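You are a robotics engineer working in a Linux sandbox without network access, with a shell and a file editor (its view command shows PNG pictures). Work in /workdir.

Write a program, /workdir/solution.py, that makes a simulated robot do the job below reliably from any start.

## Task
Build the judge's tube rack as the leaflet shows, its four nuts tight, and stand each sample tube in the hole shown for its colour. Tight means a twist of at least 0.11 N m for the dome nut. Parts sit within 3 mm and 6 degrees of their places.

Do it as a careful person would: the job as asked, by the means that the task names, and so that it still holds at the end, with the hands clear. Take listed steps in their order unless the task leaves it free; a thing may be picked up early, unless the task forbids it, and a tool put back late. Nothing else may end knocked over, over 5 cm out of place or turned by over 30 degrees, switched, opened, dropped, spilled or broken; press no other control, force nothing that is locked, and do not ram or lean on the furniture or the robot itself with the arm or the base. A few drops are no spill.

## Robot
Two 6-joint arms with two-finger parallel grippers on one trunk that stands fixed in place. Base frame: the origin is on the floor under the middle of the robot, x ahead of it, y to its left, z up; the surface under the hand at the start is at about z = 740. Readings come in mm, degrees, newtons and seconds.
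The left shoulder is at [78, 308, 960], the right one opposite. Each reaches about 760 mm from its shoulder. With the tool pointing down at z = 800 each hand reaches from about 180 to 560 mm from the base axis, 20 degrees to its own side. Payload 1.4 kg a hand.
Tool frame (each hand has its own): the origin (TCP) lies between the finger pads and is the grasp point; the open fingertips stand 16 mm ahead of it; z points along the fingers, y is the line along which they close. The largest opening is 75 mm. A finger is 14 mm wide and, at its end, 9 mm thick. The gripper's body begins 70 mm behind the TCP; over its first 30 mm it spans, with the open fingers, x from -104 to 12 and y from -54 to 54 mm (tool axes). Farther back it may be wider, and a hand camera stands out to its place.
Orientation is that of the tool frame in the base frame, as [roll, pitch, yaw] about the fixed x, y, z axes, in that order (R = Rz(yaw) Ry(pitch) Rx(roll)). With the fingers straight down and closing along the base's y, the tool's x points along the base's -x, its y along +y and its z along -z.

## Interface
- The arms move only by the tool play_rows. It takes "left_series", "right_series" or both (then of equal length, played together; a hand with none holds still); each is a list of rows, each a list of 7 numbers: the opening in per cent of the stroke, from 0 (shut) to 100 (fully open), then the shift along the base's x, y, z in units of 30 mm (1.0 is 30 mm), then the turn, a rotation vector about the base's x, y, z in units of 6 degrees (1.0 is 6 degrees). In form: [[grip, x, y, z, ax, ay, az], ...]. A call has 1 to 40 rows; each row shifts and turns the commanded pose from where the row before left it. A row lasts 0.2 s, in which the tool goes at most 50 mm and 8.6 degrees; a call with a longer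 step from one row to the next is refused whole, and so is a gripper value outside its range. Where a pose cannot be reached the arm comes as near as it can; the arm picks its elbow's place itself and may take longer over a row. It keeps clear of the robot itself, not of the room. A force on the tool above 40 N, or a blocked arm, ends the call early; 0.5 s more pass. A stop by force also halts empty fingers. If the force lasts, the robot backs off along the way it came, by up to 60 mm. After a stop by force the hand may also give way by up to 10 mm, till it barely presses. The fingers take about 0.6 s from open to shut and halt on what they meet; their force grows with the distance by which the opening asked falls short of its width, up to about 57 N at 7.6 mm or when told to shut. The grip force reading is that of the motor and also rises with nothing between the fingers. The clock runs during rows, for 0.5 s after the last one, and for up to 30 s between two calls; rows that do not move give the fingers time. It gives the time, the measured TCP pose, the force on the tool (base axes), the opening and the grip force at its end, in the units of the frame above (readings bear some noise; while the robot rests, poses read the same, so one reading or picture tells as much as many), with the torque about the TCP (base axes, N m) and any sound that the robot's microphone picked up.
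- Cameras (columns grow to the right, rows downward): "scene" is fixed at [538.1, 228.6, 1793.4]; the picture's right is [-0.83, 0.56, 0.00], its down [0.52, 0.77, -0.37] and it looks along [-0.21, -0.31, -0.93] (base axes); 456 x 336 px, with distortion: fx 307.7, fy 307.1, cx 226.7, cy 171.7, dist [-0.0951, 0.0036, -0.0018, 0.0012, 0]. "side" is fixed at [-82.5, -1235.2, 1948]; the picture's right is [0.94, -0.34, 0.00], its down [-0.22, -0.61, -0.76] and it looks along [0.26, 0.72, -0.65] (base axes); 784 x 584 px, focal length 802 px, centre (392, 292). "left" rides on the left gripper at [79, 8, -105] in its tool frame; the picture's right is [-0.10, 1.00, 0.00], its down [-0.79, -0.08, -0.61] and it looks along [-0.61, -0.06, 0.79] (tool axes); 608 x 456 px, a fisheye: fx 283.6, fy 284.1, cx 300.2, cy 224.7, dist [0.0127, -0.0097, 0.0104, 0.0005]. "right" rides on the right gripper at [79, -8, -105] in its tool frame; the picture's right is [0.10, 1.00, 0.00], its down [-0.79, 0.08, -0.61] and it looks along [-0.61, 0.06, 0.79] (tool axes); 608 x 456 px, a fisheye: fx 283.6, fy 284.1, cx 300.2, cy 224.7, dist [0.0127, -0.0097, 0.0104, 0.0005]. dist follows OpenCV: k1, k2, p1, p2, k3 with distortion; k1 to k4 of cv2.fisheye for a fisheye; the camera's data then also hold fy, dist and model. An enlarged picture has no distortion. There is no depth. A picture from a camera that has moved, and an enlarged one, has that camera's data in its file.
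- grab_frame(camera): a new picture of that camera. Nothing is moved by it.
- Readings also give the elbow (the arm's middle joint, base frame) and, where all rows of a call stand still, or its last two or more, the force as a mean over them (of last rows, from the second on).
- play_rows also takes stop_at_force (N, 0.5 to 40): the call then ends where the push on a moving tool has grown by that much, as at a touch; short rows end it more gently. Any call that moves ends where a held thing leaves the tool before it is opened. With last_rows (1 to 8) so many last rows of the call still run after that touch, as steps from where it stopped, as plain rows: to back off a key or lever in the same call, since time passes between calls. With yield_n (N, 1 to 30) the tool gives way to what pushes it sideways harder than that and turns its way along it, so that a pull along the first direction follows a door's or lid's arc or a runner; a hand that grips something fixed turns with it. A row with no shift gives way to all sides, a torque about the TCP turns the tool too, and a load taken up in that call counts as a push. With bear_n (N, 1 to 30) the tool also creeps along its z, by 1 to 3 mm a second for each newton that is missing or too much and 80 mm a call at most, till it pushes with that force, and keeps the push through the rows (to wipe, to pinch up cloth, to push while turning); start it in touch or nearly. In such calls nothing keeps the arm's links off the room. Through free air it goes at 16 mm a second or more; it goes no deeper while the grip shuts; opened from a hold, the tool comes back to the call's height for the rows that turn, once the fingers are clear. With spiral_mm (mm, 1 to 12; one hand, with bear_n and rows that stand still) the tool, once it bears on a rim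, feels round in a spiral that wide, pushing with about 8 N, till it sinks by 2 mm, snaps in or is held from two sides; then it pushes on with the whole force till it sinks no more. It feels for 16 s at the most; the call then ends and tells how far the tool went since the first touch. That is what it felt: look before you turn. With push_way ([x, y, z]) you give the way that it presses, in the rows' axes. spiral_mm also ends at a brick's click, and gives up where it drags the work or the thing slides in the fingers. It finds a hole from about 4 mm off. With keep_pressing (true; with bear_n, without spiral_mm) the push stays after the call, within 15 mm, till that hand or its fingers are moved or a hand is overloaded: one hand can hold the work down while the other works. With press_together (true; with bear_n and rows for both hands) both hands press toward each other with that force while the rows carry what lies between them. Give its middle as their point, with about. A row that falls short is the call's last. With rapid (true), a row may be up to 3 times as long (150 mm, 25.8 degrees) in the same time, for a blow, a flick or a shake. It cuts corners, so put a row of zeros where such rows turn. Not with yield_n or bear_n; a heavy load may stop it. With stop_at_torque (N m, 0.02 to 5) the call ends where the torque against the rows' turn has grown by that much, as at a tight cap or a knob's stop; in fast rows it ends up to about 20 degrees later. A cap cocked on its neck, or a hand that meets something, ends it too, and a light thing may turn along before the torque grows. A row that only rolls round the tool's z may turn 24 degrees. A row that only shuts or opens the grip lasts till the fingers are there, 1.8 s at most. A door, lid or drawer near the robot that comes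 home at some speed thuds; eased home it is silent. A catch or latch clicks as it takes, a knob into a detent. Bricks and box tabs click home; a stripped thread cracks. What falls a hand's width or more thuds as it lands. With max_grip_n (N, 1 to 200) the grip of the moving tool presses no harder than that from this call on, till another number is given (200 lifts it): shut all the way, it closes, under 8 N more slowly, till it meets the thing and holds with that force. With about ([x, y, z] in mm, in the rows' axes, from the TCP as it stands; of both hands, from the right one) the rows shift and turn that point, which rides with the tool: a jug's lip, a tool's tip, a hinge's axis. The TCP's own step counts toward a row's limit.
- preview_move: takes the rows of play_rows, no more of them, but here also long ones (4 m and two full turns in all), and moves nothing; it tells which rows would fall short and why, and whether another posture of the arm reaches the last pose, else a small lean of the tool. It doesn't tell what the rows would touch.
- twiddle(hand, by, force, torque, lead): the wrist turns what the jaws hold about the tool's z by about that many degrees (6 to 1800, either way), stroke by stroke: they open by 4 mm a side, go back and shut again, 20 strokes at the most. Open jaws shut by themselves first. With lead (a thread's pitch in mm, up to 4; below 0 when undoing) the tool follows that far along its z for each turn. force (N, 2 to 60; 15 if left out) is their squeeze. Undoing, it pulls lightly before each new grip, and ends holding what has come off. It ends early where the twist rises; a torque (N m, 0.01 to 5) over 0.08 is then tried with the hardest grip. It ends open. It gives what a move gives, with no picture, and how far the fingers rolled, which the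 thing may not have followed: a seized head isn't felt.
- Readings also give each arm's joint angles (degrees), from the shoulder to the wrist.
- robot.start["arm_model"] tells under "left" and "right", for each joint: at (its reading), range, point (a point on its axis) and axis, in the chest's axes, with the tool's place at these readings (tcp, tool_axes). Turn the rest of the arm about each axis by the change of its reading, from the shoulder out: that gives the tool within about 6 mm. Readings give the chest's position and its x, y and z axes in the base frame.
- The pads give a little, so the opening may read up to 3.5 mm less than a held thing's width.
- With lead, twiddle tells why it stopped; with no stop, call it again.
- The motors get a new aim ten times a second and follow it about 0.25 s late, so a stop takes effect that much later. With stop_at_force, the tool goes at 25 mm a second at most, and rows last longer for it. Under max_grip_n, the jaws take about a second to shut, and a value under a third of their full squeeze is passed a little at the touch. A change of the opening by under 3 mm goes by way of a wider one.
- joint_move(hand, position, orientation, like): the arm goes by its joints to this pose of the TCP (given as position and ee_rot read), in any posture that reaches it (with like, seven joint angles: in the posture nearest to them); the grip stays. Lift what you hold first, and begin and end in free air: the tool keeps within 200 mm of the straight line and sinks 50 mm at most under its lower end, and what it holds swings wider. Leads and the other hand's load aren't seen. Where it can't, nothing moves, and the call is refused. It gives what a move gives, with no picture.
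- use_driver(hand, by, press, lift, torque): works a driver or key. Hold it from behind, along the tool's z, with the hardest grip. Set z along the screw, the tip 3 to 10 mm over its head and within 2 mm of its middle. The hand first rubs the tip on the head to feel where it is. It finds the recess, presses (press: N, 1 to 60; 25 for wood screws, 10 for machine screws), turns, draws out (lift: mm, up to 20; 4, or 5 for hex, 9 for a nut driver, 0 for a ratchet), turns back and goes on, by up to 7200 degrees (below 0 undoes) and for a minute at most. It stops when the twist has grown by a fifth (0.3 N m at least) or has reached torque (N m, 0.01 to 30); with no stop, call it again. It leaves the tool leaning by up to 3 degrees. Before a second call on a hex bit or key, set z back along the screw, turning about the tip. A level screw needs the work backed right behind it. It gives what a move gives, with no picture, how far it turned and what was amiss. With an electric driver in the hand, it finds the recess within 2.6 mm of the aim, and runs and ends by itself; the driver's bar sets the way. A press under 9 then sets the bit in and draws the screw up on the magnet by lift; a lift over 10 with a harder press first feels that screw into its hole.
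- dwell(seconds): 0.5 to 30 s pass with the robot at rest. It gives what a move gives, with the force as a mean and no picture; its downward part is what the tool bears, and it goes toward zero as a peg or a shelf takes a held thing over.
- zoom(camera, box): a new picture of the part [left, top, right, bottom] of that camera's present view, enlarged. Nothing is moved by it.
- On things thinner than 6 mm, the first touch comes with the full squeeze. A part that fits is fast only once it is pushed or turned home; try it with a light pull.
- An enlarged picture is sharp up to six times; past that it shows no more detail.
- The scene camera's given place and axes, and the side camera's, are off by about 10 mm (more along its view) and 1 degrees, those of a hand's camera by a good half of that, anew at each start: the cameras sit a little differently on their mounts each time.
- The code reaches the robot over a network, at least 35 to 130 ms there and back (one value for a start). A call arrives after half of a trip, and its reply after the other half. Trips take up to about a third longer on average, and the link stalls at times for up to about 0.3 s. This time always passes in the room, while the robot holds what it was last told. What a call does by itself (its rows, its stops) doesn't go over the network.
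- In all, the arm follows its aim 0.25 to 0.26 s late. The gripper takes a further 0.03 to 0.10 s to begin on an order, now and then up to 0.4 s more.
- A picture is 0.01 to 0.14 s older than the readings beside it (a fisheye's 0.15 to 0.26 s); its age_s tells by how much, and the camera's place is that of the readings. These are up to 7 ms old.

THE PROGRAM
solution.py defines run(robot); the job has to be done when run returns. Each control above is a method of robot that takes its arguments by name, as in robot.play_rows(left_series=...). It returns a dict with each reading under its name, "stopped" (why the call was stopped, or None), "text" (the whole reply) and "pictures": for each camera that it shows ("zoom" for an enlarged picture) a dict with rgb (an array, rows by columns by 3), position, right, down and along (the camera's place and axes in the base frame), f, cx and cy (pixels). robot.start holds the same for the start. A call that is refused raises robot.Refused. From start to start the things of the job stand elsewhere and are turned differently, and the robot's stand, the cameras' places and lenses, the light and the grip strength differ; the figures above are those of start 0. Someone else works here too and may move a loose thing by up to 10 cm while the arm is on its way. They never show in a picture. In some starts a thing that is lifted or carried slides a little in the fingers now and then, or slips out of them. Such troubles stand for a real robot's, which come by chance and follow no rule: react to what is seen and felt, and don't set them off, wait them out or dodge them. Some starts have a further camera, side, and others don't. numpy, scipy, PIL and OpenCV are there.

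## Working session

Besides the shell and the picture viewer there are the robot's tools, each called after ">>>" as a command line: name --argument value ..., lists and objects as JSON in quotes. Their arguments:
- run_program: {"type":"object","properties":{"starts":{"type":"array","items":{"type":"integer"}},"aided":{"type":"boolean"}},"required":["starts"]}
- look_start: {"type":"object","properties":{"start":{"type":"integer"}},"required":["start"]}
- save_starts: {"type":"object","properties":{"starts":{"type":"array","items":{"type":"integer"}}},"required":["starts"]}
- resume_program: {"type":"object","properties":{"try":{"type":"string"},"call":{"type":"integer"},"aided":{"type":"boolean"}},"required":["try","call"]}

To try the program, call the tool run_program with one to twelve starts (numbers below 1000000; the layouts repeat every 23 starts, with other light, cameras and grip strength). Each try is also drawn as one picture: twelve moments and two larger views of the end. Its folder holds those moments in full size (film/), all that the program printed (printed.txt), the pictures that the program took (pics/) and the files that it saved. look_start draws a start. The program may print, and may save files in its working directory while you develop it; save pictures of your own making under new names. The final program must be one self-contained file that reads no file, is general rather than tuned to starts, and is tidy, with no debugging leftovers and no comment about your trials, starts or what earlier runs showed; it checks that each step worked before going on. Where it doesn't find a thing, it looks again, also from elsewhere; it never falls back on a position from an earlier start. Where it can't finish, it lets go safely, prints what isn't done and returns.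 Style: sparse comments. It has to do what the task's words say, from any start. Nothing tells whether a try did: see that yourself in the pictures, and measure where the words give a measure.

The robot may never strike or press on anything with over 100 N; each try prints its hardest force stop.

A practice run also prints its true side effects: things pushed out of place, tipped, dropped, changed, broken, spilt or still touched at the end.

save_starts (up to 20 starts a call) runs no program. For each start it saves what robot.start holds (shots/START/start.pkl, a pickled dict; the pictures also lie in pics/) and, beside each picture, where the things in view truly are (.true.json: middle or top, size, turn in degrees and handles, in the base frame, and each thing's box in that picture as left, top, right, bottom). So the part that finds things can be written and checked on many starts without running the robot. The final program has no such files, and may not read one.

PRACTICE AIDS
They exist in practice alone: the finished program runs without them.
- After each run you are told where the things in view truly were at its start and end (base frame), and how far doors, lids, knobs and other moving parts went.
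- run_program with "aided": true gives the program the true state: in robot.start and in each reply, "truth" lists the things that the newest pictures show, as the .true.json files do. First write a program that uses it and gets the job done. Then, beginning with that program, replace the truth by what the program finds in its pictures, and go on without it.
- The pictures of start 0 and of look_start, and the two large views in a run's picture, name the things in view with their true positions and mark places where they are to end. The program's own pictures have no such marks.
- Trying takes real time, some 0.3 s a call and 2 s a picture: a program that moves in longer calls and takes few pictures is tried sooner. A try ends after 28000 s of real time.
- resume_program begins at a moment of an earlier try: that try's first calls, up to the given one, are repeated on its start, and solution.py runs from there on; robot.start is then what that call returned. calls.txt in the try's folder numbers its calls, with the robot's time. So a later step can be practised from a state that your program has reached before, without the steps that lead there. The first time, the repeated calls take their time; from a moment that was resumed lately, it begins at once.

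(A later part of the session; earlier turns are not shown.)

```bash
cd /workdir; cat src/c_hand.py src/d_room.py
```

```text
# ---------------------------------------------------------------- moving one arm

STROKE = 75.0


class Trouble(Exception):
    """A step did not work as planned."""


def between(A, B, t):
    return frame(A[:3, 3] + (B[:3, 3] - A[:3, 3]) * t, turn(turn_vector(B[:3, :3] @ A[:3, :3].T) * t) @ A[:3, :3])


def apart(A, B):
    return norm(A[:3, 3] - B[:3, 3]), norm(turn_vector(A[:3, :3].T @ B[:3, :3]))


def eased(count):
    """Shares of a way, for rows that set off and arrive gently."""
    steps = np.minimum(1, np.minimum(np.arange(1, count + 3) / 2, np.arange(count + 2, 0, -1) / 3))
    return np.cumsum(steps) / steps.sum()


class Hand:
    def __init__(self, robot, name):
        self.robot, self.name = robot, name
        self.side = 1 if name == "left" else -1
        self.root = np.array([60.0, 300 * self.side, 960])
        mount = frame((79.2, 7.7 * self.side, -104.7), turn(EZ * (90 + 5.6 * self.side) * DEG) @ turn(-EX * 37.75 * DEG))
        self.model = ArmModel(self.root, mount)
        self.slack = np.zeros(6)
        self.grip = STROKE
        self.read(robot.start)
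        self.aim = self.reading
        self.lens, self.parked, self.shunned = None, False, []

    def read(self, reply):
        def value(key):
            return np.array(reply[f"{self.name}_{key}"], float)
        self.reply = reply
        self.reading = frame(value("position"), Rotation.from_euler("xyz", value("ee_rot"), degrees=True).as_matrix())
        self.q = joints_for(self.root, self.reading)[0]
        self.opening, self.force = float(value("opening")), value("contact_force")

    @property
    def tool(self):
        return self.model.tool(self.q, self.slack)

    def joints(self, M):
        q = self.model.solve(M, self.slack)
        if q is None or joint_room(q) < 0:
            raise Trouble("a pose is out of reach")
        return q

    def as_read(self, q):
        return chain(self.root, q)[6]

    def rows(self, poses):
        return {self.name + "_series": [
            [float(v) for v in (100 * self.grip / STROKE, *(B[:3, 3] - A[:3, 3]) / 30,
                                *turn_vector(B[:3, :3] @ A[:3, :3].T) / (6 * DEG))]
            for A, B in zip([self.aim] + poses, poses)]}

    def play(self, poses, still=0, **options):
        """Plays commanded poses, given as they would be read. Returns why the arm stopped, if it did."""
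        poses = poses + [poses[-1] if poses else self.aim] * still
        for first in range(0, len(poses), 40):
            batch = poses[first:first + 40]
            self.read(self.robot.play_rows(**self.rows(batch), **options))
            for moved in np.diff([joints_for(self.root, M)[0] for M in [self.aim] + batch], axis=0):
                self.slack = np.clip(self.slack + moved / (0.25 * DEG), -1, 1)
            stopped = self.reply["stopped"] or ("out of reach" if "out of reach" in self.reply["text"] else None)
            self.aim = self.reading if stopped or options.keys() & {"bear_n", "yield_n"} else batch[-1]
            if stopped:
                return stopped
        return None

    def route(self, waypoints, pace):
        """Commanded poses that lead through joint angles."""
        corners = [joints_for(self.root, self.aim)[0]] + list(waypoints)
        poses = []
        for a, b in zip(corners, corners[1:]):
            trial = [self.as_read(a + (b - a) * t) for t in np.linspace(0, 1, 9)]
            length, angle = 8 * np.max([apart(A, B) for A, B in zip(trial, trial[1:])], 0)
            if length > 0.5 or angle > 0.1 * DEG:
                count = int(max(length / pace, angle / min(8 * DEG, pace * 0.2 * DEG))) + 1
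                poses += [self.as_read(a + (b - a) * t) for t in eased(count)]
        return poses

    def can_play(self, poses):
        sparse = poses[::-1][::len(poses) // 40 + 1][::-1]
        return not poses or "short" not in self.robot.preview_move(**self.rows(sparse))["text"]

    def swing(self, waypoints, pace=45.0, still=2):
        return self.play(self.route(waypoints, pace), still)

    def line(self, goal, pace, still, **options):
        length, angle = apart(self.aim, goal)
        count = int(max(length / pace, angle / min(8 * DEG, pace * 0.4 * DEG))) + 1
        shares = eased(count) if length > 6 else np.arange(1, count + 1) / count
        return self.play([between(self.aim, goal, t) for t in shares], still, **options)

    def glide(self, M, pace=25.0, still=1, **options):
        """Moves straight to a true pose."""
        return self.line(self.as_read(self.joints(M)), pace, still, **options)

    def onward(self, M, pace=10.0, still=1, **options):
        """Moves straight to a true pose, keeping the lead that the command has over the arm."""
        goal = self.as_read(self.joints(M))
        ahead = frame(self.aim[:3, 3] + goal[:3, 3] - self.reading[:3, 3], goal[:3, :3] @ self.reading[:3, :3].T @ self.aim[:3, :3])
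        return self.line(ahead, pace, still, **options)

    def feel(self, M, force=10):
        """Moves straight toward a pose till something is in the way. Returns the distance left."""
        left = np.inf
        while self.onward(M, 10, stop_at_force=force):
            before, left = left, apart(self.tool, M)[0]
            if before - left < 1.2:
                return left
        return 0.0

    def trim(self, M, tolerance=0.5, tries=3):
        for _ in range(tries):
            length, angle = apart(self.tool, M)
            if length < tolerance and angle < 0.5 * DEG:
                break
            self.onward(M)

    def fingers(self, opening, force=None, still=2):
        self.grip = float(np.clip(opening, 0, STROKE))
        self.play([], still, **({} if force is None else {"max_grip_n": force}))

    def picture(self, data):
        picture = Picture(data)
        picture.q, picture.causes = self.q, self.model.causes(self.q, self.slack)
        picture.hand, picture.opening = self, self.opening
        picture.tool = self.tool
        picture.pose = picture.tool @ self.model.mount
        return picture

    def look(self):
        picture = self.picture(self.robot.grab_frame(camera=self.name)["pictures"][self.name])
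        self.lens = copy.copy(picture)
        return picture

    def zoom(self, point, radius):
        """An enlarged picture of what lies within a radius of a point."""
        self.lens.pose = self.tool @ self.model.mount
        size = int(np.clip(2 * radius * self.lens.scale(point), 100, 400))
        left, top = np.clip(np.round(self.lens.project(point) - size / 2), 0, self.lens.size - size)
        box = [int(v) for v in (left, top, left + size, top + size)]
        return self.picture(self.robot.zoom(camera=self.name, box=box)["pictures"]["zoom"])


# ---------------------------------------------------------------- room to move

def box_points(low, high, spacing):
    points = grid(*[np.linspace(a, b, int((b - a) / spacing) + 2) for a, b in zip(low, high)])
    return points[np.any((points == low) | (points == high), 1)]


def finger_points():
    rows = []
    for z in np.r_[16:-20:-2.5, -20:-70:-5]:
        back = np.interp(z, (-58, 14), (-104, -6.5))
        front = np.interp(z, (-70, -36, 16), (12, 8.5, 7))
        thick = np.interp(z, (-62, 16), (29, 6))
        rows.append(box_points((back, 0, z), (front, thick, z), 3.5 if z > -20 else 7))
    return np.unique(np.vstack(rows), axis=0)


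FINGER_POINTS = finger_points()
CAMERA_POINTS = apply(frame((92, 0, -120), turn(-EY * 37.75 * DEG)), box_points((-12, -20, -12), (12, 20, 12), 5))
BODY_POINTS = np.vstack([box_points((-104, -54, -100), (12, 54, -70), 9), box_points((-80, -38, -170), (-8, 38, -100), 14),
                         box_points((-10, -12, -138), (80, 12, -118), 8), CAMERA_POINTS])
WRIST_POINTS = box_points((-100, -36, -30), (40, 36, 110), 18)
FOREARM_POINTS = box_points((-95, -42, 0), (-20, 42, 280), 22)


def hand_points(opening):
    finger = FINGER_POINTS + (0, opening / 2, 0)
    return np.vstack([finger, finger * (1, -1, 1)])


def arm_points(hand, q, opening, load=None, tool=None):
    """Points on the fingers, and on the rest of hand and forearm with what the hand holds."""
    frames = hand.model.frames(q, np.zeros((4, 6)))
    tool = frames[6] if tool is None else tool
    rest = [apply(tool, BODY_POINTS), apply(frames[3], WRIST_POINTS), apply(frames[2], FOREARM_POINTS)]
    if load is not None:
        rest.append(apply(tool, load))
    return apply(tool, hand_points(opening)), np.vstack(rest)


class Relief:
    """How high things stand over each spot of the table."""
    CELL, CORNER, SHAPE = 2.0, np.array([-120.0, -800.0]), (800, 600)

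    def __init__(self):
        self.z = np.full(self.SHAPE, TABLE, np.float32)
        self.widened = {}
        self.block(grid((-100, 158), (-440, 440)), 900)

    def cells(self, points):
        return (np.asarray(points)[..., :2] - self.CORNER) / self.CELL

    def block(self, points, top):
        cover = np.zeros(self.SHAPE, np.uint8)
        cv2.fillConvexPoly(cover, cv2.convexHull(np.int32(np.round(self.cells(points) * 16))), 1, shift=4)
        np.maximum(self.z, np.float32(top), out=self.z, where=cover > 0)

    def post(self, centre, radius, top):
        self.block(circle_edge(np.r_[centre[:2], 0], radius, 16), top)

    def height(self, points, margin=0):
        if margin not in self.widened:
            n = 2 * round(margin / self.CELL) + 1
            self.widened[margin] = cv2.dilate(self.z, cv2.getStructuringElement(cv2.MORPH_ELLIPSE, (n, n)))
        i = np.clip(np.round(self.cells(points)), 0, np.array(self.SHAPE[::-1]) - 1).astype(int)
        return self.widened[margin][i[..., 1], i[..., 0]]

    def headroom(self, points, margin):
        return np.min(points[:, 2] - self.height(points, margin))


MARGINS = (14, 6, 2, 0)


def clearance(hand, q, relief, opening, load=None, tool=None, close=False):
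    """The widest of the margins that the arm keeps to all around it, or -1. At close work they count sideways only."""
    fingers, rest = arm_points(hand, q, opening, load, tool)
    if q[2] > 130 * DEG:
        local = apply(inv(chain(hand.root, q)[1]), rest[:len(BODY_POINTS)])
        if np.hypot(local[:, 0], local[:, 1]).min() < 58:
            return -1
    for margin in MARGINS:
        above = 0.8 * margin * (margin > 6 and not close)
        if relief.headroom(fingers, margin) > above and relief.headroom(rest, margin + 4 * (margin < 6)) > 3 + above:
            return margin
    return -1


def ways(hand, goal, relief, opening, load=None):
    """Yields lists of waypoints that lead clear to the goal's joint angles, the simplest first."""
    start, known = hand.q, {}
    ends = [(hand.as_read(q)[:3, 3], min(2, clearance(hand, q, relief, opening, load))) for q in (start, goal)]

    def free(a, b):
        key = (a.tobytes(), b.tobytes())
        if key not in known:
            count = int(abs(b - a) @ (500, 500, 400, 250, 200, 120) / 22) + 2
            known[key] = all(roomy(a + (b - a) * t) for t in sorted(np.linspace(0, 1, count), key=lambda t: abs(t - 0.5)))
        return known[key]

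    def roomy(q):
        tip = hand.as_read(q)[:3, 3]
        needed = min([MARGINS[0]] + [margin for place, margin in ends if norm(tip - place) < 45])
        return joint_room(q) > 0 and clearance(hand, q, relief, opening, load) >= needed

    def lifted(q, angle):
        return q - np.array([0, 1, -0.3, 0, 0, 0]) * angle * DEG

    lifts = sorted(itertools.product((0, 6, 12, 20, 32), repeat=2), key=lambda pair: sum(pair) + max(pair))
    tucked = np.array([0, -5, 105, 60, 0, 0]) * DEG
    for detour in (0, 1, 2):
        for first, last in lifts:
            a, b = lifted(start, first), lifted(goal, last)
            middle = [[], [(a + b) / 4 + np.r_[(a + b)[0] / 4, tucked[1:] / 2]],
                      [np.r_[a[0], tucked[1:]], np.r_[b[0], tucked[1:]]]][detour]
            path = [start, a] + middle + [b, goal]
            if all(free(p, q) for p, q in zip(path, path[1:])):
                yield path[1:]


def travel(hand, M, relief, load=None, pace=45.0):
    """Takes the hand through free air to a true pose."""
    for path in itertools.islice(ways(hand, hand.joints(M), relief, max(hand.grip, hand.opening), load), 6):
        poses = hand.route(path, pace)
        if hand.can_play(poses):
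            if hand.play(poses, 2):
                raise Trouble("the arm was stopped on its way")
            if apart(hand.aim, hand.reading)[0] > 6:
                hand.aim = hand.reading
            return
    raise Trouble("there is no clear way")
```

```bash
cd /workdir; cat src/e_calib.py src/f_find.py
```

```text
# ---------------------------------------------------------------- calibration

class Thing:
    def __init__(self, kind, pose):
        self.kind, self.pose = kind, pose
        self.colour, self.score = None, 1.0

    @property
    def place(self):
        return self.pose[:3, 3]

    @property
    def lying(self):
        return abs(self.pose[2, 2]) < 0.5

    @property
    def body(self):
        """Points on its surface, in its own axes."""
        if self.kind in SIZES:
            length, radius = SIZES[self.kind]
            return np.vstack([circle_edge(EZ * z, radius, 10)[:, :3] for z in np.linspace(0, length, length // 14 + 2)])
        return box_points((-74, -29, -4 if self.kind == "plate" else -11), (74, 29, 0), 12)

    @property
    def points(self):
        return apply(self.pose, self.body)

    @property
    def middle(self):
        return self.points.mean(0)

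    @property
    def outline(self):
        return OUTLINES[self.kind]

    def channel(self, picture):
        return picture.in_colour() if self.kind in ("board", "tube") else picture


def mask_hand(picture):
    """Marks the parts of a picture that the hand itself covers."""
    for s in (1, -1):
        finger = (FINGER_POINTS[::5] + (0, picture.opening / 2 - 1.5, 0)) * (1, s, 1)
        picture.hide(apply(picture.tool, finger))
    picture.hide(apply(picture.tool, box_points((-104, -54, -100), (16, 54, -62), 20)))
    return picture


def replace_camera(picture):
    """Puts a picture where the arm's present model says that it was taken."""
    picture.tool = picture.hand.model.frames(picture.q, picture.causes)[6]
    picture.pose = picture.tool @ picture.hand.model.mount


def level(z):
    return frame(EZ * z)


def overhead(picture, plane, cell):
    """A picture laid onto a plane as a map (rows along x, columns along y), and where it shows that plane."""
    coarse = apply(plane, grid(np.arange(*MAP_X, 6) + 3, np.arange(*MAP_Y, 6) + 3, (0,))).reshape(np.ptp(MAP_X) // 6, -1, 3)
    uv = np.dstack([picture.project(coarse), norm(coarse - picture.pose[:3, 3], axis=2)]).astype(np.float32)
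    uv = cv2.resize(uv, None, fx=6 / cell, fy=6 / cell)
    shown = cv2.remap(picture.free, uv[..., :2], None, cv2.INTER_NEAREST) & (uv[..., 2] < 560)
    return cv2.remap(picture.rgb, uv[..., :2], None, cv2.INTER_LINEAR), shown > 0


def on_map(cells, cell):
    return (np.asarray(cells) + 0.5) * cell + (MAP_X[0], MAP_Y[0])


def table_colour(picture):
    view, shown = overhead(picture, level(TABLE), 6)
    return np.median(view[shown], 0)


def rectangles(mask, cell, z):
    """Yields the pose (x along the longer side), length and width of each patch of a map."""
    mask = cv2.morphologyEx(cv2.morphologyEx(np.uint8(mask), cv2.MORPH_CLOSE, np.ones((3, 3))), cv2.MORPH_OPEN, np.ones((3, 3)))
    for contour in cv2.findContours(mask, cv2.RETR_EXTERNAL, cv2.CHAIN_APPROX_SIMPLE)[0]:
        middle, sides, angle = cv2.minAreaRect(np.float32(on_map(contour[..., ::-1], cell)))
        if cv2.contourArea(contour) * cell ** 2 > 0.7 * sides[0] * sides[1]:
            yield flat((*middle, z), (angle + 90 * (sides[1] > sides[0])) * DEG), max(sides), min(sides)


def cork_coloured(view):
    red, green, blue = np.moveaxis(view.astype(np.float32), 2, 0)
    return (red > 1.3 * blue) & (red > green) & (green > 115)


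def rough_landmarks(picture):
    """Yields what looks like the cork board or like a black slab of the rack, in a picture whose place is rough."""
    view, shown = overhead(picture, level(BASE_TOP), 3)
    view = view * 150.0 / table_colour(picture)
    for pose, length, width in rectangles(shown & cork_coloured(view), 3, BOARD_TOP):
        if 160 < length < 270 and 110 < width < 210:
            yield Thing("board", flat(pose[:3, 3], wrap(yaw_of(pose), 90 * DEG)))
    for pose, length, width in rectangles(shown & (view.mean(2) < 80), 3, PLATE_TOP - 2):
        if 115 < length < 200 and 42 < width < 100:
            yield Thing("slab", pose)


class Calibration:
    """Fits both arms' models, and the places of the base and the plates, to pictures of them."""

    def __init__(self, hands):
        self.hands, self.marks, self.sightings = hands, [], []

    def add(self, picture, mark, pose, information, slack=1.0):
        """Notes a landmark, or with None the hand's own fingers, as fitted to a picture."""
        seen = inv(picture.pose) @ pose
        shake = np.diag(np.repeat([0.35, 0.07 * DEG] if mark else [0.1, 0.03 * DEG], 3)) @ adjoint(inv(seen)).T
        doubt = 2 * inv(information + np.diag([1e-4] * 3 + [1.0] * 3)) + shake.T @ shake
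        self.sightings.append((picture, mark, seen, np.linalg.cholesky(inv(doubt)).T / slack))

    def solve(self, rounds):
        size = 132 + 3 * len(self.marks)
        for _ in range(rounds):
            scaled = np.concatenate([hand.model.scaled for hand in self.hands])
            H = np.diag(np.r_[np.ones(132), np.tile([1e-4, 1e-4, 1.0], len(self.marks))])
            g = np.r_[scaled, np.zeros(size - 132)]
            cameras = {}
            for picture, mark, seen, weights in self.sightings:
                model = picture.hand.model
                J, first = np.zeros((6, size)), 66 * self.hands.index(picture.hand)
                if mark is None:
                    expected, motion = inv(model.mount), np.eye(66)[36:42] * model.spread
                else:
                    if picture not in cameras:
                        cameras[picture] = model.camera(picture.q, picture.causes)
                    camera, motion = cameras[picture]
                    expected, column = inv(camera) @ mark.pose, 132 + 3 * self.marks.index(mark)
                    J[:, column:column + 3] = np.eye(6)[:, [0, 1, 5]]
                J[:, first:first + 66] = -adjoint(inv(expected)) @ motion
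                J, r = weights @ J, weights @ unstep(inv(seen) @ expected)
                trust = 1 / max(1, norm(r) / 4)
                H += trust * J.T @ J
                g += trust * J.T @ r
            x = -np.linalg.solve(H, g)
            for i, hand in enumerate(self.hands):
                hand.model.set(hand.model.scaled + x[66 * i:66 * i + 66])
            for mark, (dx, dy, spin) in zip(self.marks, x[132:].reshape(-1, 3)):
                mark.pose = mark.pose @ flat((dx, dy, 0), spin)

    def find_fingers(self, pictures):
        """Finds the open fingers in pictures whose background differs."""
        picture = copy.copy(pictures[0])
        picture.cache = {"grey": np.float32(np.percentile([p.rgb[..., 1] for p in pictures], 75, axis=0))}
        picture.free, picture.pose = np.ones_like(picture.free), picture.hand.model.mount
        rows = finger_outline(np.mean([p.opening for p in pictures]))
        trials = [frame(picture.pose[:3, 2] * depth) for depth in range(-15, 16, 5)]
        pose, _ = slide(picture, trials, lambda camera: rows, 18, 1.5)
        self.add(picture, None, *fit(picture, pose, lambda camera: rows, (8, 8, 10, 0.5, 0.5, 0.5), 5))

    def rough_fit(self, picture):
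        """Adds what one picture shows, to landmarks that are known or new."""
        replace_camera(picture)
        eye = picture.pose[:3, 3]
        for rough in rough_landmarks(picture):
            view = rough.channel(picture)
            trials = [shifted(rough.pose @ flat((0, 0, 0), a * DEG), (rough.place - eye) * k)
                      for a in (-5, 0, 5) for k in (-0.14, -0.07, 0, 0.07, 0.14)]
            pose = slide(view, trials, rough.outline, 12, 2)[0]
            for window in (12, 5):
                pose, information = fit(view, pose, rough.outline, (30, 30, 30, 5, 5, 6), window)
            score, share = support(view, pose, rough.outline)
            upright = frame(eye, turn(cross(pose[:3, 2], EZ))) @ frame(-eye) @ pose
            if score < 0.7 or share < 0.8 or pose[2, 2] < np.cos(11 * DEG) or abs(upright[2, 3] - rough.place[2]) > 30:
                continue
            rough.pose = flat((*upright[:2, 3], rough.place[2]), yaw_of(upright))
            mark = next((m for m in self.marks if m.kind == rough.kind
                         and norm(m.place - rough.place) < (44 if m.kind == "slab" else 120)), rough)
            if mark is rough:
                self.marks.append(mark)
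            half = flat((0, 0, 0), np.pi * (mark.pose[:3, 0] @ pose[:3, 0] < 0))
            self.add(picture, mark, pose @ half, adjoint(half).T @ information @ adjoint(half), 3 if mark.kind == "slab" else 1.5)
        self.solve(2)
        picture.cache.clear()

    def begin(self, pictures):
        for hand in self.hands:
            self.find_fingers([p for p in pictures if p.hand is hand])
        self.solve(3)
        for picture in pictures:
            replace_camera(picture)
            mask_hand(picture)
        for picture in sorted(pictures, key=lambda p: p.pose[2, 2]):
            self.rough_fit(picture)
        self.settle(pictures)

    def settle(self, pictures):
        self.solve(4)
        for picture in pictures:
            replace_camera(picture)
            picture.cache.clear()

    def refine(self, pictures, marks, reach):
        """Fits anew to all that the pictures show of these landmarks, which are off by up to reach."""
        self.marks, self.sightings = list(marks), [s for s in self.sightings if s[1] is None]
        for picture in pictures:
            channels = {}
            for mark in marks:
                rows = seen_from(picture, mark.pose, mark.outline)
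                if norm(mark.place - picture.pose[:3, 3]) > 500 or \
                        picture.shows(picture.project(apply(mark.pose, rows[:, :3]))).mean() < (0.5 if mark.kind == "board" else 0.8):
                    continue
                view = channels.setdefault(mark.kind, None) or mark.channel(picture)
                channels[mark.kind] = view
                pose = slide(view, [mark.pose], mark.outline, reach, 1.2)[0]
                pose, information = fit(view, pose, mark.outline, (reach, reach, reach, 1.5, 1.5, 2), 3)
                if support(view, pose, mark.outline)[0] > 0.5:
                    self.add(picture, mark, pose, information)
            picture.cache.clear()
        self.settle(pictures)


# ---------------------------------------------------------------- finding things

CELL = 1.5
HUES = {"red": 0, "yellow": 50, "green": 112, "blue": 222}


def mosaic(pictures, plane):
    """The median of the pictures on a plane, with the table at a grey of 150, and how many show each spot."""
    layers, count = [], 0
    for picture in pictures:
        view, shown = overhead(picture, plane, CELL)
        view = cv2.multiply(view, (*150 / table_colour(picture), 0))
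        view[~shown] = 255
        layers.append(view)
        count = count + shown
    layers = np.array(layers)
    layers.sort(0, kind="stable")
    return np.take_along_axis(layers, np.maximum(count - 1, 0)[None, ..., None] // 2, 0)[0] * (count > 0)[..., None], count


def map_values(view, points):
    return sample(view, ((np.asarray(points)[None, :, :2] - (MAP_X[0], MAP_Y[0])) / CELL - 0.5)[..., ::-1])[0]


def peaks(score, least, distance):
    """Yields the places of a map's peaks, the highest first."""
    score = score.copy()
    while score.max() > least:
        i, j = np.unravel_index(score.argmax(), score.shape)
        yield on_map((i, j), CELL), score[i, j]
        cv2.circle(score, (int(j), int(i)), round(distance / CELL), float(least), -1)


def find_board(view):
    for pose, length, width in rectangles(cork_coloured(view), CELL, BOARD_TOP):
        if abs(length - 200) < 25 and abs(width - 150) < 25:
            return Thing("board", flat(pose[:3, 3], wrap(yaw_of(pose) + 90 * DEG, np.pi)))
    return None


def find_slabs(view, count):
    """The base, known by its white label, and the plates."""
    dark = np.clip((110 - view.max(2).astype(np.float32)) / 50, 0, 1) * (count > 1)
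    offsets = grid(*[np.arange(-60, 61) * CELL] * 2, (0,))
    angles, scores = np.arange(0, 180, 5) * DEG, []
    for angle in angles:
        x, y, _ = abs(offsets @ turn(EZ * angle)).T
        inside, around = (x < 72) & (y < 27), (x < 88) & (y < 43) & ((x > 78) | (y > 33))
        scores.append(cv2.filter2D(dark, -1, np.float32(inside / inside.sum() - around / around.sum()).reshape(121, 121)))
    best, slabs = np.argmax(scores, 0).astype(np.float32), []
    for place, strength in itertools.islice(peaks(np.max(scores, 0), 0.6, 62), 3):
        pose = flat((*place, BASE_TOP), angles[round(best[tuple(np.int32((place - on_map((0, 0), CELL)) / CELL))])])
        label = grid(np.arange(-26, 27, 2), np.arange(-41, -31), (0,))
        whites = [np.percentile(map_values(view, apply(pose, label * s)).min(1), 60) for s in (1, -1)]
        slabs.append((max(whites), pose @ flat((0, 0, 0), np.pi * np.argmax(whites))))
    return [Thing("base", pose) if white > 165 else Thing("plate", shifted(pose, EZ * (PLATE_TOP - BASE_TOP)))
            for white, pose in slabs]


def colour_maps(view):
    """For each cap colour, how surely each pixel has it."""
    hue, saturation, value = np.moveaxis(cv2.cvtColor(view.astype(np.float32), cv2.COLOR_RGB2HSV), 2, 0)
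    strong = np.clip((saturation - 0.28) / 0.17, 0, 1) * (value > 45)
    return {name: strong * (abs(wrap(hue - HUES[name], 360)) < (10 if name == "yellow" else 15 if name == "red" else 35))
            for name in HUES}


def colour_scores(view):
    return {colour: cv2.GaussianBlur(likeness, (0, 0), 3.5 / CELL) - cv2.GaussianBlur(likeness, (0, 0), 14 / CELL)
            for colour, likeness in colour_maps(view).items()}


def find_leaflet(view):
    """The middle of the leaflet's foot, with x pointing away from the robot."""
    red, green, blue = cv2.split(cv2.blur(view.astype(np.float32), (3, 3)))
    cream = np.clip((red - (green + blue) / 2 - 2) / 5, 0, 1) * (red < 1.25 * blue) * (green > 115)
    offsets = grid(np.arange(-45, 46) * CELL, np.arange(-145, 146) * CELL, (0,))
    best = (0.25, None)
    for angle in np.arange(-16, 17, 2) * DEG:
        x, y, _ = (offsets @ turn(EZ * angle)).T
        kernel = np.sign(x) * (abs(x) < 15) * (abs(y) < 212)
        score = cv2.filter2D(cream, -1, np.float32(kernel / np.sum(kernel > 0)).reshape(91, 291), borderType=cv2.BORDER_CONSTANT)
        score[:round(340 / CELL)] = 0
        for place, strength in itertools.islice(peaks(score, best[0], 1), 1):
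            best = (strength, flat((*place, TABLE), angle))
    return best[1]


def read_map(pictures, leaflet):
    """The colour that the leaflet shows for each hole, or None."""
    plane = leaflet @ frame(R=turn(-EY * 66 * DEG)) @ frame((-200, 0, 0))
    scores = colour_scores(mosaic(pictures, plane)[0])
    dots = grid(np.arange(230, 285, 2), np.arange(-170, -60, 2), (0,))[:, None] + HOLES[:, [1, 0, 2]] * (1, -1, 0)
    values = np.array([map_values(score, dots.reshape(-1, 3)).reshape(-1, 6) for score in scores.values()])
    values = values[:, values.max(0).sum(1).argmax()]
    return [list(scores)[k] for k in values.argmax(0)] if values.max(0).min() > 0.25 else None


def best_views(pictures, point, count, size=14):
    around = point + grid((-size, size), (-size, size), (0, 2 * size))
    showing = [p for p in pictures if p.shows(p.project(around)).all()]
    return sorted(showing, key=lambda p: norm(p.pose[:3, 3] - point))[:count]


def vote(pictures, pose, outline, reach):
    """Shifts an outline over the ground to where the pictures together bear it out best. Returns how well, and there."""
    if not pictures:
        return 0.0, pose
    shifts, total = grid(*[np.arange(-reach, reach + 0.1, 1.25)] * 2, (0,)), []
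    for picture in pictures:
        rows = seen_from(picture, pose, outline)
        uv, normals = lay_over(picture, pose, rows)
        middle = apply(pose, rows[:, :3].mean(0))
        moved = uv + (picture.project(middle + shifts) - picture.project(middle))[:, None]
        blur = 0.8 if picture.lens is not None else max(1, round(0.4 * picture.scale(middle)))
        scores = agreement(picture.slopes(blur), moved, normals, rows[:, 9]).mean(1)
        total.append((scores + cv2.dilate(scores.reshape(round(len(shifts) ** 0.5), -1), np.ones((3, 3))).ravel()) / 2)
    total = np.sort(total, 0)[len(total) // 4:].mean(0)
    return total.max(), shifted(pose, shifts[total.argmax()])


def find_tubes(pictures, leaflet):
    """Upright tubes, the surest first."""
    view, count = mosaic(pictures, level(TABLE + 116))
    tubes = []
    for colour, score in colour_scores(view).items():
        for place, strength in peaks(score * (count > 1), 0.4, 20):
            tube = Thing("tube", frame((*place, TABLE + 6)))
            views = [tube.channel(p) for p in best_views(pictures, tube.place + EZ * 95, 6)]
            if views and apply(inv(leaflet), tube.place)[0] < 0:
                tube.colour = colour
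                tube.score, tube.pose = vote(views, tube.pose, tube.outline, 4)
                tubes.append(tube)
    return sorted(tubes, key=lambda tube: -tube.score)


def resting_poses(kind, lying):
    """The ways in which a small part can rest on the ground at the origin."""
    if not lying:
        return [flat((0, 0, 0), a * DEG) for a in (range(0, 60, 15) if kind == "nut" else (0,))]
    length, radius = SIZES[kind]
    side = frame((-length / 2, 0, radius), turn(EY * 90 * DEG) @ turn(EZ * 30 * DEG * (kind == "nut")))
    return [flat((0, 0, 0), a * DEG) @ side for a in range(0, 180 if kind in ("short", "long") else 360, 10 if kind == "long" else 20)]


def guesses(pictures, place, reach, lying):
    """For each kind of small part, how well it would explain the pictures of a place, and in which pose."""
    return {kind: max((vote(pictures, shifted(pose, place), OUTLINES[kind], reach) for pose in resting_poses(kind, lying)),
                      key=lambda guess: guess[0]) for kind in ("short", "long", "nut")}


def dark_spots(view, allowed):
    grey = cv2.GaussianBlur(view.mean(2, dtype=np.float32), (0, 0), 1.0)
    around = cv2.morphologyEx(grey, cv2.MORPH_CLOSE, cv2.getStructuringElement(cv2.MORPH_ELLIPSE, (17, 17)))
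    return list(itertools.islice(peaks(cv2.GaussianBlur((around - grey) * allowed, (0, 0), 2.2), 7, 13), 60))


def region(points):
    cells = (np.asarray(points)[:, :2] - (MAP_X[0], MAP_Y[0])) / CELL - 0.5
    shape = round(np.ptp(MAP_X) / CELL), round(np.ptp(MAP_Y) / CELL)
    return cv2.fillConvexPoly(np.zeros(shape, np.uint8), cv2.convexHull(np.int32(np.round(cells[:, ::-1]))), 1) > 0


def corners(pose, x, y):
    return apply(pose, grid((-x, x), (-y, y), (0,)))


def table_top(view):
    """Where the map shows the table's top."""
    plain = cv2.morphologyEx(np.uint8(abs(view - np.float32(156)).max(2) < 25), cv2.MORPH_OPEN, np.ones((9, 9)))
    contour = max(cv2.findContours(plain, cv2.RETR_EXTERNAL, cv2.CHAIN_APPROX_SIMPLE)[0], key=cv2.contourArea)
    return region(on_map(contour[:, 0, ::-1], CELL))


def best_guess(guessed):
    """The kind that some guesses point to. A short spacer's outline also fits the foot of the other parts."""
    if guessed["long"][0] > max(0.44, guessed["short"][0] - 0.12):
        return "long"
    return "nut" if guessed["nut"][0] > guessed["short"][0] - 0.035 else "short"


def find_parts(pictures, table, board, covers):
    """What may be spacers and nuts, the surest first. covers holds the corners of all that hides the ground."""
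    pictures = [copy.copy(picture) for picture in pictures]
    for picture in pictures:
        picture.free = picture.free.copy()
        for points in covers:
            if apply(inv(picture.pose), points)[:, 2].max() > 0:
                picture.hide(points)
    grounds = [(TABLE, table & ~region(corners(board.pose, 75, 100)) if board else table)]
    if board:
        pegs = np.any([region(corners(board.pose @ frame(peg), 6, 6)) for peg in PEGS], 0)
        grounds.append((BOARD_TOP, region(corners(board.pose, 73, 98)) & ~pegs))
    spots = []
    for z, allowed in grounds:
        view, count = mosaic(pictures, level(z + 1))
        view[count == 0] = 130
        spots += [(strength, np.r_[place, z]) for place, strength in dark_spots(view, allowed & (count > 0))]
    parts = []
    for strength, place in sorted(spots, key=lambda spot: -spot[0]):
        views = best_views(pictures, place, 7, 4)
        if not views or any(norm((part.place - place)[:2]) < 17 and part.score > 0.6 for part in parts):
            continue
        if vote(views[:4], frame(place), OUTLINES["short"], 5)[0] + strength / 200 > 0.45:
            guessed = guesses(views, place, 5, False)
            part = Thing(best_guess(guessed), guessed[best_guess(guessed)][1])
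            part.score = guessed[part.kind][0] + min(strength, 45) / 150 - 0.2 / len(views)
            parts.append(part)
    parts.sort(key=lambda part: -part.score)
    return [part for i, part in enumerate(parts) if all(norm(part.place - other.place) > 14 for other in parts[:i])]
```

```bash
cd /workdir; cat src/g_scene.py src/h_plan.py
```

```text
# ---------------------------------------------------------------- the scene

def crosses_slab(camera, points, z):
    """Whether the line of sight to each point meets a slab of the rack at that height, and whether before the point."""
    t = (z - camera[2]) / np.where(points[:, 2] == camera[2], 1e-6, points[:, 2] - camera[2])
    hit = camera + t[:, None] * (points - camera)
    return (abs(hit[:, 0]) < 75) & (abs(hit[:, 1]) < 30) & (t > 0), t < 1


class Rack(Thing):
    """The base, with the parts built onto it posed in its own axes."""

    def __init__(self, pose):
        super().__init__("base", pose)
        self.parts = []

    @property
    def decks(self):
        return [0.0] + [part.place[2] for part in self.parts if part.kind == "plate"]

    def bare_from(self, rod):
        return max([0] + [part.points[:, 2].max() for part in self.parts
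                          if part.kind == "plate" or norm((part.place - rod)[:2]) < 1])

    def outline(self, camera):
        rows = [label_outline(camera)]
        rows += [side_edges(camera, rod, 2.45, self.bare_from(rod) + 2, ROD_TIP - 2, 0, 5) for rod in RODS
                 if self.bare_from(rod) < ROD_TIP - 6]
        rows += [side_edges(camera, part.place, 6, 2, 36, 0, 6) for part in self.parts if part.kind == "long"]
        rows = np.vstack(rows)
        for z in self.decks[1:]:
            rows = rows[~np.all(crosses_slab(camera, rows[:, :3], z), 0)]
        for deck in self.decks:
            rim = moved_outline(lambda eye: slab_outline(SLAB, eye, 4 if deck else 8), frame(EZ * deck))(camera)
            rim = rim[(rim[:, 1] > -28) | (abs(rim[:, 0]) > 42) | (deck > 0)]
            for z in set(self.decks) - {deck}:
                rim = rim[~crosses_slab(camera, rim[:, :3], z)[0]]
            rows = np.vstack([rows, rim])
        return rows

    def raise_on(self, relief, spared=None):
        """Draws the rack into a relief, but for the rod at a spared place."""
        relief.block(corners(self.pose, 74, 29), BASE_TOP + self.decks[-1])
        relief.block(apply(self.pose, grid((-30, 30), (-43, -29), (0,))), BASE_TOP - 2)
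        for rod in RODS:
            if spared is None or norm((rod - spared)[:2]) > 1:
                relief.post(apply(self.pose, rod), 2.5, BASE_TOP + ROD_TIP)
        for part in self.parts:
            relief.block(apply(self.pose, part.points), BASE_TOP + part.points[:, 2].max())


class Scene:
    """What is known of the table."""

    def __init__(self):
        self.board = self.leaflet = self.rack = self.colours = self.area = None
        self.stand, self.block, self.loose, self.leads = [], [], [], []

    def wanted(self, kind):
        return COUNTS[kind] - sum(part.kind == kind for part in self.rack.parts)

    def ground(self, place):
        on_board = self.board and np.all(abs(apply(inv(self.board.pose), place)[:2]) < (75, 100))
        return BOARD_TOP if on_board else TABLE

    def relief(self, without=None, spared=None):
        relief = Relief()
        if self.board:
            relief.block(corners(self.board.pose, 75, 100), BOARD_TOP)
            for peg in PEGS:
                relief.post(apply(self.board.pose, peg), 1.5, BOARD_TOP + 11)
        if self.leaflet is not None:
            for depth in range(0, 140, 7):
                relief.block(apply(self.leaflet, grid((depth - 2, 200), (-218, 218), (0,))), TABLE + 10 + 2.2 * depth)
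        for points in self.stand + self.block + [thing.points for thing in self.loose if thing is not without]:
            relief.block(points, points[:, 2].max())
        if self.rack and self.rack is not without:
            self.rack.raise_on(relief, spared)
        return relief

    def covers(self):
        """The corners of what hides the table."""
        hiding = [thing.points for thing in self.loose + [self.rack] if thing.kind in ("base", "plate", "tube")]
        hiding += [apply(self.rack.pose, part.points) for part in self.rack.parts]
        hiding += [apply(self.rack.pose, grid((-32, 32), (-45, -29), (-11, -2)))]
        return hiding + [np.vstack(pieces) for pieces in (self.stand, self.block) if pieces]

    def note_stand(self, plates):
        if len(plates) == 2 and abs(norm(plates[0].place - plates[1].place) - 90) < 8:
            middle = frame((plates[0].place + plates[1].place) / 2, plates[0].pose[:3, :3])
            self.stand = [apply(middle, grid(x, y, z)) for x, y, z in (
                ((-55, -41), (-83, 83), (-18, -4)), ((41, 55), (-83, 83), (-18, -4)), ((-41, 41), (-8, 8), (-18, -12)))]

    def note_block(self, tubes):
        if len(tubes) == 6:
            middle, sides, angle = cv2.minAreaRect(np.float32([tube.place[:2] for tube in tubes]))
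            if max(sides) < 115:
                x, y = np.array(sides) / 2 + 25
                self.block = [apply(flat((*middle, TABLE), angle * DEG), grid((-x, x), (-y, y), (0, 42)))]

    def take_in_slabs(self, pictures):
        """Finds the board, the base and the loose plates. Returns them."""
        view, count = mosaic(pictures, level(750))
        self.board = find_board(view) or self.board
        slabs = find_slabs(view, count)
        if self.rack and self.rack.parts:
            tops = find_slabs(*mosaic(pictures, level(BASE_TOP + self.rack.decks[-1] - 1)))
            trials = [flat((*top.place[:2], BASE_TOP), yaw_of(top.pose) + half) for top in tops for half in (0, np.pi)]
            votes = [vote(best_views(pictures, pose[:3, 3], 5), pose, self.rack.outline, 6) for pose in trials + [self.rack.pose]
                     if pose[:3, 0] @ self.rack.pose[:3, 0] > 0]
            self.rack.pose = max(votes, key=lambda v: v[0])[1]
        else:
            self.rack = next((Rack(slab.pose) for slab in slabs if slab.kind == "base"), None)
        if not self.rack:
            return []
        plates = [slab for slab in slabs if slab.kind == "plate" and norm(slab.place - self.rack.place) > 50]
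        self.loose = plates[:self.wanted("plate")]
        for plate in self.loose:
            heights = [frame((*plate.place[:2], z), plate.pose[:3, :3]) for z in (PLATE_TOP, self.ground(plate.place) + 4)]
            plate.pose = max((vote(best_views(pictures, plate.place, 6), pose, OUTLINES["slab"], 8) for pose in heights),
                             key=lambda v: v[0])[1]
        return [mark for mark in (self.board, self.rack) if mark] + self.loose

    def take_in_rest(self, pictures):
        view = mosaic(pictures, level(TABLE + 1))[0]
        if self.leaflet is None or self.colours is None:
            self.leaflet = find_leaflet(view)
            if self.leaflet is None:
                return
            self.colours = read_map(pictures, self.leaflet)
        self.note_stand(self.loose)
        tubes = [tube for tube in find_tubes(pictures, self.leaflet) if tube.score > 0.15
                 and np.any(abs(apply(inv(self.rack.pose), tube.place)[:2]) > (74, 29))][:self.wanted("tube")]
        self.note_block(tubes)
        self.loose += tubes
        table = table_top(view) & ~region(apply(self.leaflet, grid((-6, 300), (-220, 220), (0,))))
        parts = find_parts(pictures, table & ~region(corners(self.rack.pose, 76, 31)), self.board, self.covers())
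        count = sum(self.wanted(kind) for kind in ("short", "long", "nut"))
        self.loose += parts[:count]
        self.leads = parts[count:count + 6]
        if self.area is None:
            sure = [thing.points for thing in self.loose + [self.rack] if thing.score > 0.7] + self.block
            self.area = region(np.vstack(sure + [corners(self.leaflet, 0, 210)]))

    def complete(self):
        if not self.rack or not self.colours:
            return False
        found = [sum(thing.kind in kinds for thing in self.loose) for kinds in (("plate",), ("tube",), ("short", "long", "nut"))]
        return found == [self.wanted("plate"), self.wanted("tube"), sum(map(self.wanted, ("short", "long", "nut")))]


# ---------------------------------------------------------------- choosing grasps

HALF_TURN = flat((0, 0, 0), np.pi)


class Hold:
    """A way of gripping a thing: the tool's pose in the thing's axes, and the thing's width between the fingers."""

    def __init__(self, point, axes, width, cost, force=25, pad=11, gaps=(18, 10)):
        self.tool = frame(point, axes) @ frame((0, 0, -pad))
        self.width, self.cost, self.force, self.gaps = width, cost, force, gaps


def pad_height(lean, pad=11):
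    """How far the middle of the pads is above the fingers' lowest corner."""
    return (16 - pad) * np.cos(lean) + 6.7 * abs(np.sin(lean))


def holds(thing):
    if thing.kind == "base":
        return [Hold(rod + EZ * 50, facing(heading * DEG, lean * DEG), 5, lean / 60, 60, 6, (24,))
                for rod in RODS for heading in range(0, 360, 30) for lean in (20, 45)]
    if thing.kind == "plate":
        low = 7 if thing.place[2] > TABLE + 14 else 3.8
        edges = [Hold((x, 0, pad_height(lean * DEG) - low), facing(0, lean * DEG), 58, abs(lean) / 50 + abs(x) / 60, 40, gaps=(15,))
                 for x in (0, -20) for lean in (-15, 0, 15, 30, 45)]
        return edges + [Hold((x, -14.5, 0), facing(90 * DEG, lean * DEG), 14, 2.5 + abs(lean - 40) / 30, 40,
                             16 + (6.7 * np.sin(lean * DEG) - min(low, 6)) / np.cos(lean * DEG), (13,))
                        for x in (-16, 16) for lean in (20, 35, 45, 52)]
    length, radius = SIZES[thing.kind]
    width = 2 * radius
    if thing.lying:
        along = {"short": 8, "long": 29, "nut": 6, "tube": 102}[thing.kind]
        return [Hold((-np.sign(lean) * (1 + pad_height((90 - abs(lean)) * DEG) - radius), 0, along), facing(0, lean * DEG), width, 1)
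                for lean in (-50, -42, -35, 53, 60)]
    low = {"short": 3, "long": 24, "nut": 1.5, "tube": 99}[thing.kind]
    leans = (0, 12, 25, 36, 46, 55, -15, -28) + (62,) * (thing.kind in ("long", "tube"))
    return [Hold((0, 0, low + pad_height(lean * DEG, pad)), facing(0, lean * DEG), width, (lean / 45) ** 2 + (pad - 11), pad=pad)
            for lean in leans for pad in (11, 14)[:1 + (lean >= 55)]]


def alike(thing):
    """The poses that look the same as a thing's own."""
    if thing.kind == "base":
        return [thing.pose]
    if thing.kind == "plate":
        return [thing.pose, thing.pose @ HALF_TURN]
    if thing.lying:
        spin = np.arctan2(thing.pose[2, 1], thing.pose[2, 0])
        ends = [np.eye(4), frame(EZ * SIZES[thing.kind][0], turn(EX * np.pi))][:1 + (thing.kind in ("short", "long"))]
        return [thing.pose @ flat((0, 0, 0), spin + half) @ end for half in (0, np.pi) for end in ends]
    spins = [a + off for a in range(0, 360, 60) for off in (-12, 0, 12)] if thing.kind == "nut" else range(0, 360, 10)
    return [thing.pose @ flat((0, 0, 0), a * DEG) for a in spins]


class Stance:
    """A thing's pose with a hand on it, what that costs, and how far above its seat the hand has to stop."""

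    def __init__(self, cost=np.inf, pose=None, opening=None, drop=0):
        self.cost, self.pose, self.opening, self.drop = cost, pose, opening, drop


def posture_cost(hand, M):
    q, short = hand.model.guess(M)
    room = joint_room(q) / DEG
    if short > -0.5 or room < 1:
        return np.inf, q
    shunned = sum(cost for other, cost in hand.shunned if abs(other - q).max() < 14 * DEG)
    return (max(0, 22 - room) / 14) ** 2 + max(0, 1 + short / 25) + 0.2 * norm(q[4:]) + shunned, q


def best_stance(hand, tool, poses, relief, openings, drops=(0,), limit=np.inf):
    """The cheapest of a thing's poses for a hand whose tool has a given pose in the thing's axes."""
    best = Stance(limit)
    for (cost, q), pose in sorted(((posture_cost(hand, pose @ tool), pose) for pose in poses), key=lambda option: option[0][0]):
        for drop, (k, opening) in itertools.product(drops, enumerate(openings)):
            extra = cost + drop / 25 + 0.8 * k
            if extra >= best.cost:
                continue
            margin = clearance(hand, q, relief, opening, tool=shifted(pose @ tool, EZ * drop), close=True)
            total = extra + {14: 0, 6: 0.3, 2: 1.2, 0: 3, -1: np.inf}[margin]
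            if total < best.cost and posture_cost(hand, shifted(pose @ tool, EZ * 75))[0] < 50:
                best = Stance(total, pose, opening, drop)
    return best if best.pose is not None else Stance()


class Goal:
    """Where a thing is to go: its pose, in the rack's axes if it goes there."""

    def __init__(self, scene, thing, pose, on_rack=False, drops=(0,)):
        self.scene, self.kind, self.local, self.on_rack, self.drops = scene, thing.kind, pose, on_rack, drops
        self.relief = scene.relief(thing, pose[:3, 3] if on_rack else None)

    @property
    def pose(self):
        return self.scene.rack.pose @ self.local if self.on_rack else self.local

    def stance(self, hand, hold, limit=np.inf):
        poses = alike(Thing("short" if self.kind == "nut" else self.kind, self.pose))
        return best_stance(hand, hold.tool, poses, self.relief, [hold.width + 7], self.drops, limit)


class Plan:
    def __init__(self, cost=np.inf, hand=None, hold=None, pick=None):
        self.cost, self.hand, self.hold, self.pick = cost, hand, hold, pick


def plan_move(hands, thing, relief, goal, limit=np.inf):
    """The best hand and grasp to take a thing to its goal in one move."""
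    best, poses = Plan(limit), alike(thing)
    for hold, hand in itertools.product(sorted(holds(thing), key=lambda hold: hold.cost), hands):
        cost = hold.cost + 0.3 * hand.parked
        pick = best_stance(hand, hold.tool, poses, relief, [hold.width + gap for gap in hold.gaps], limit=best.cost - cost)
        if pick.pose is not None:
            cost += pick.cost + goal.stance(hand, hold, best.cost - cost - pick.cost).cost
            if cost < best.cost:
                best = Plan(cost, hand, hold, pick)
    return best if best.hand else Plan()
```

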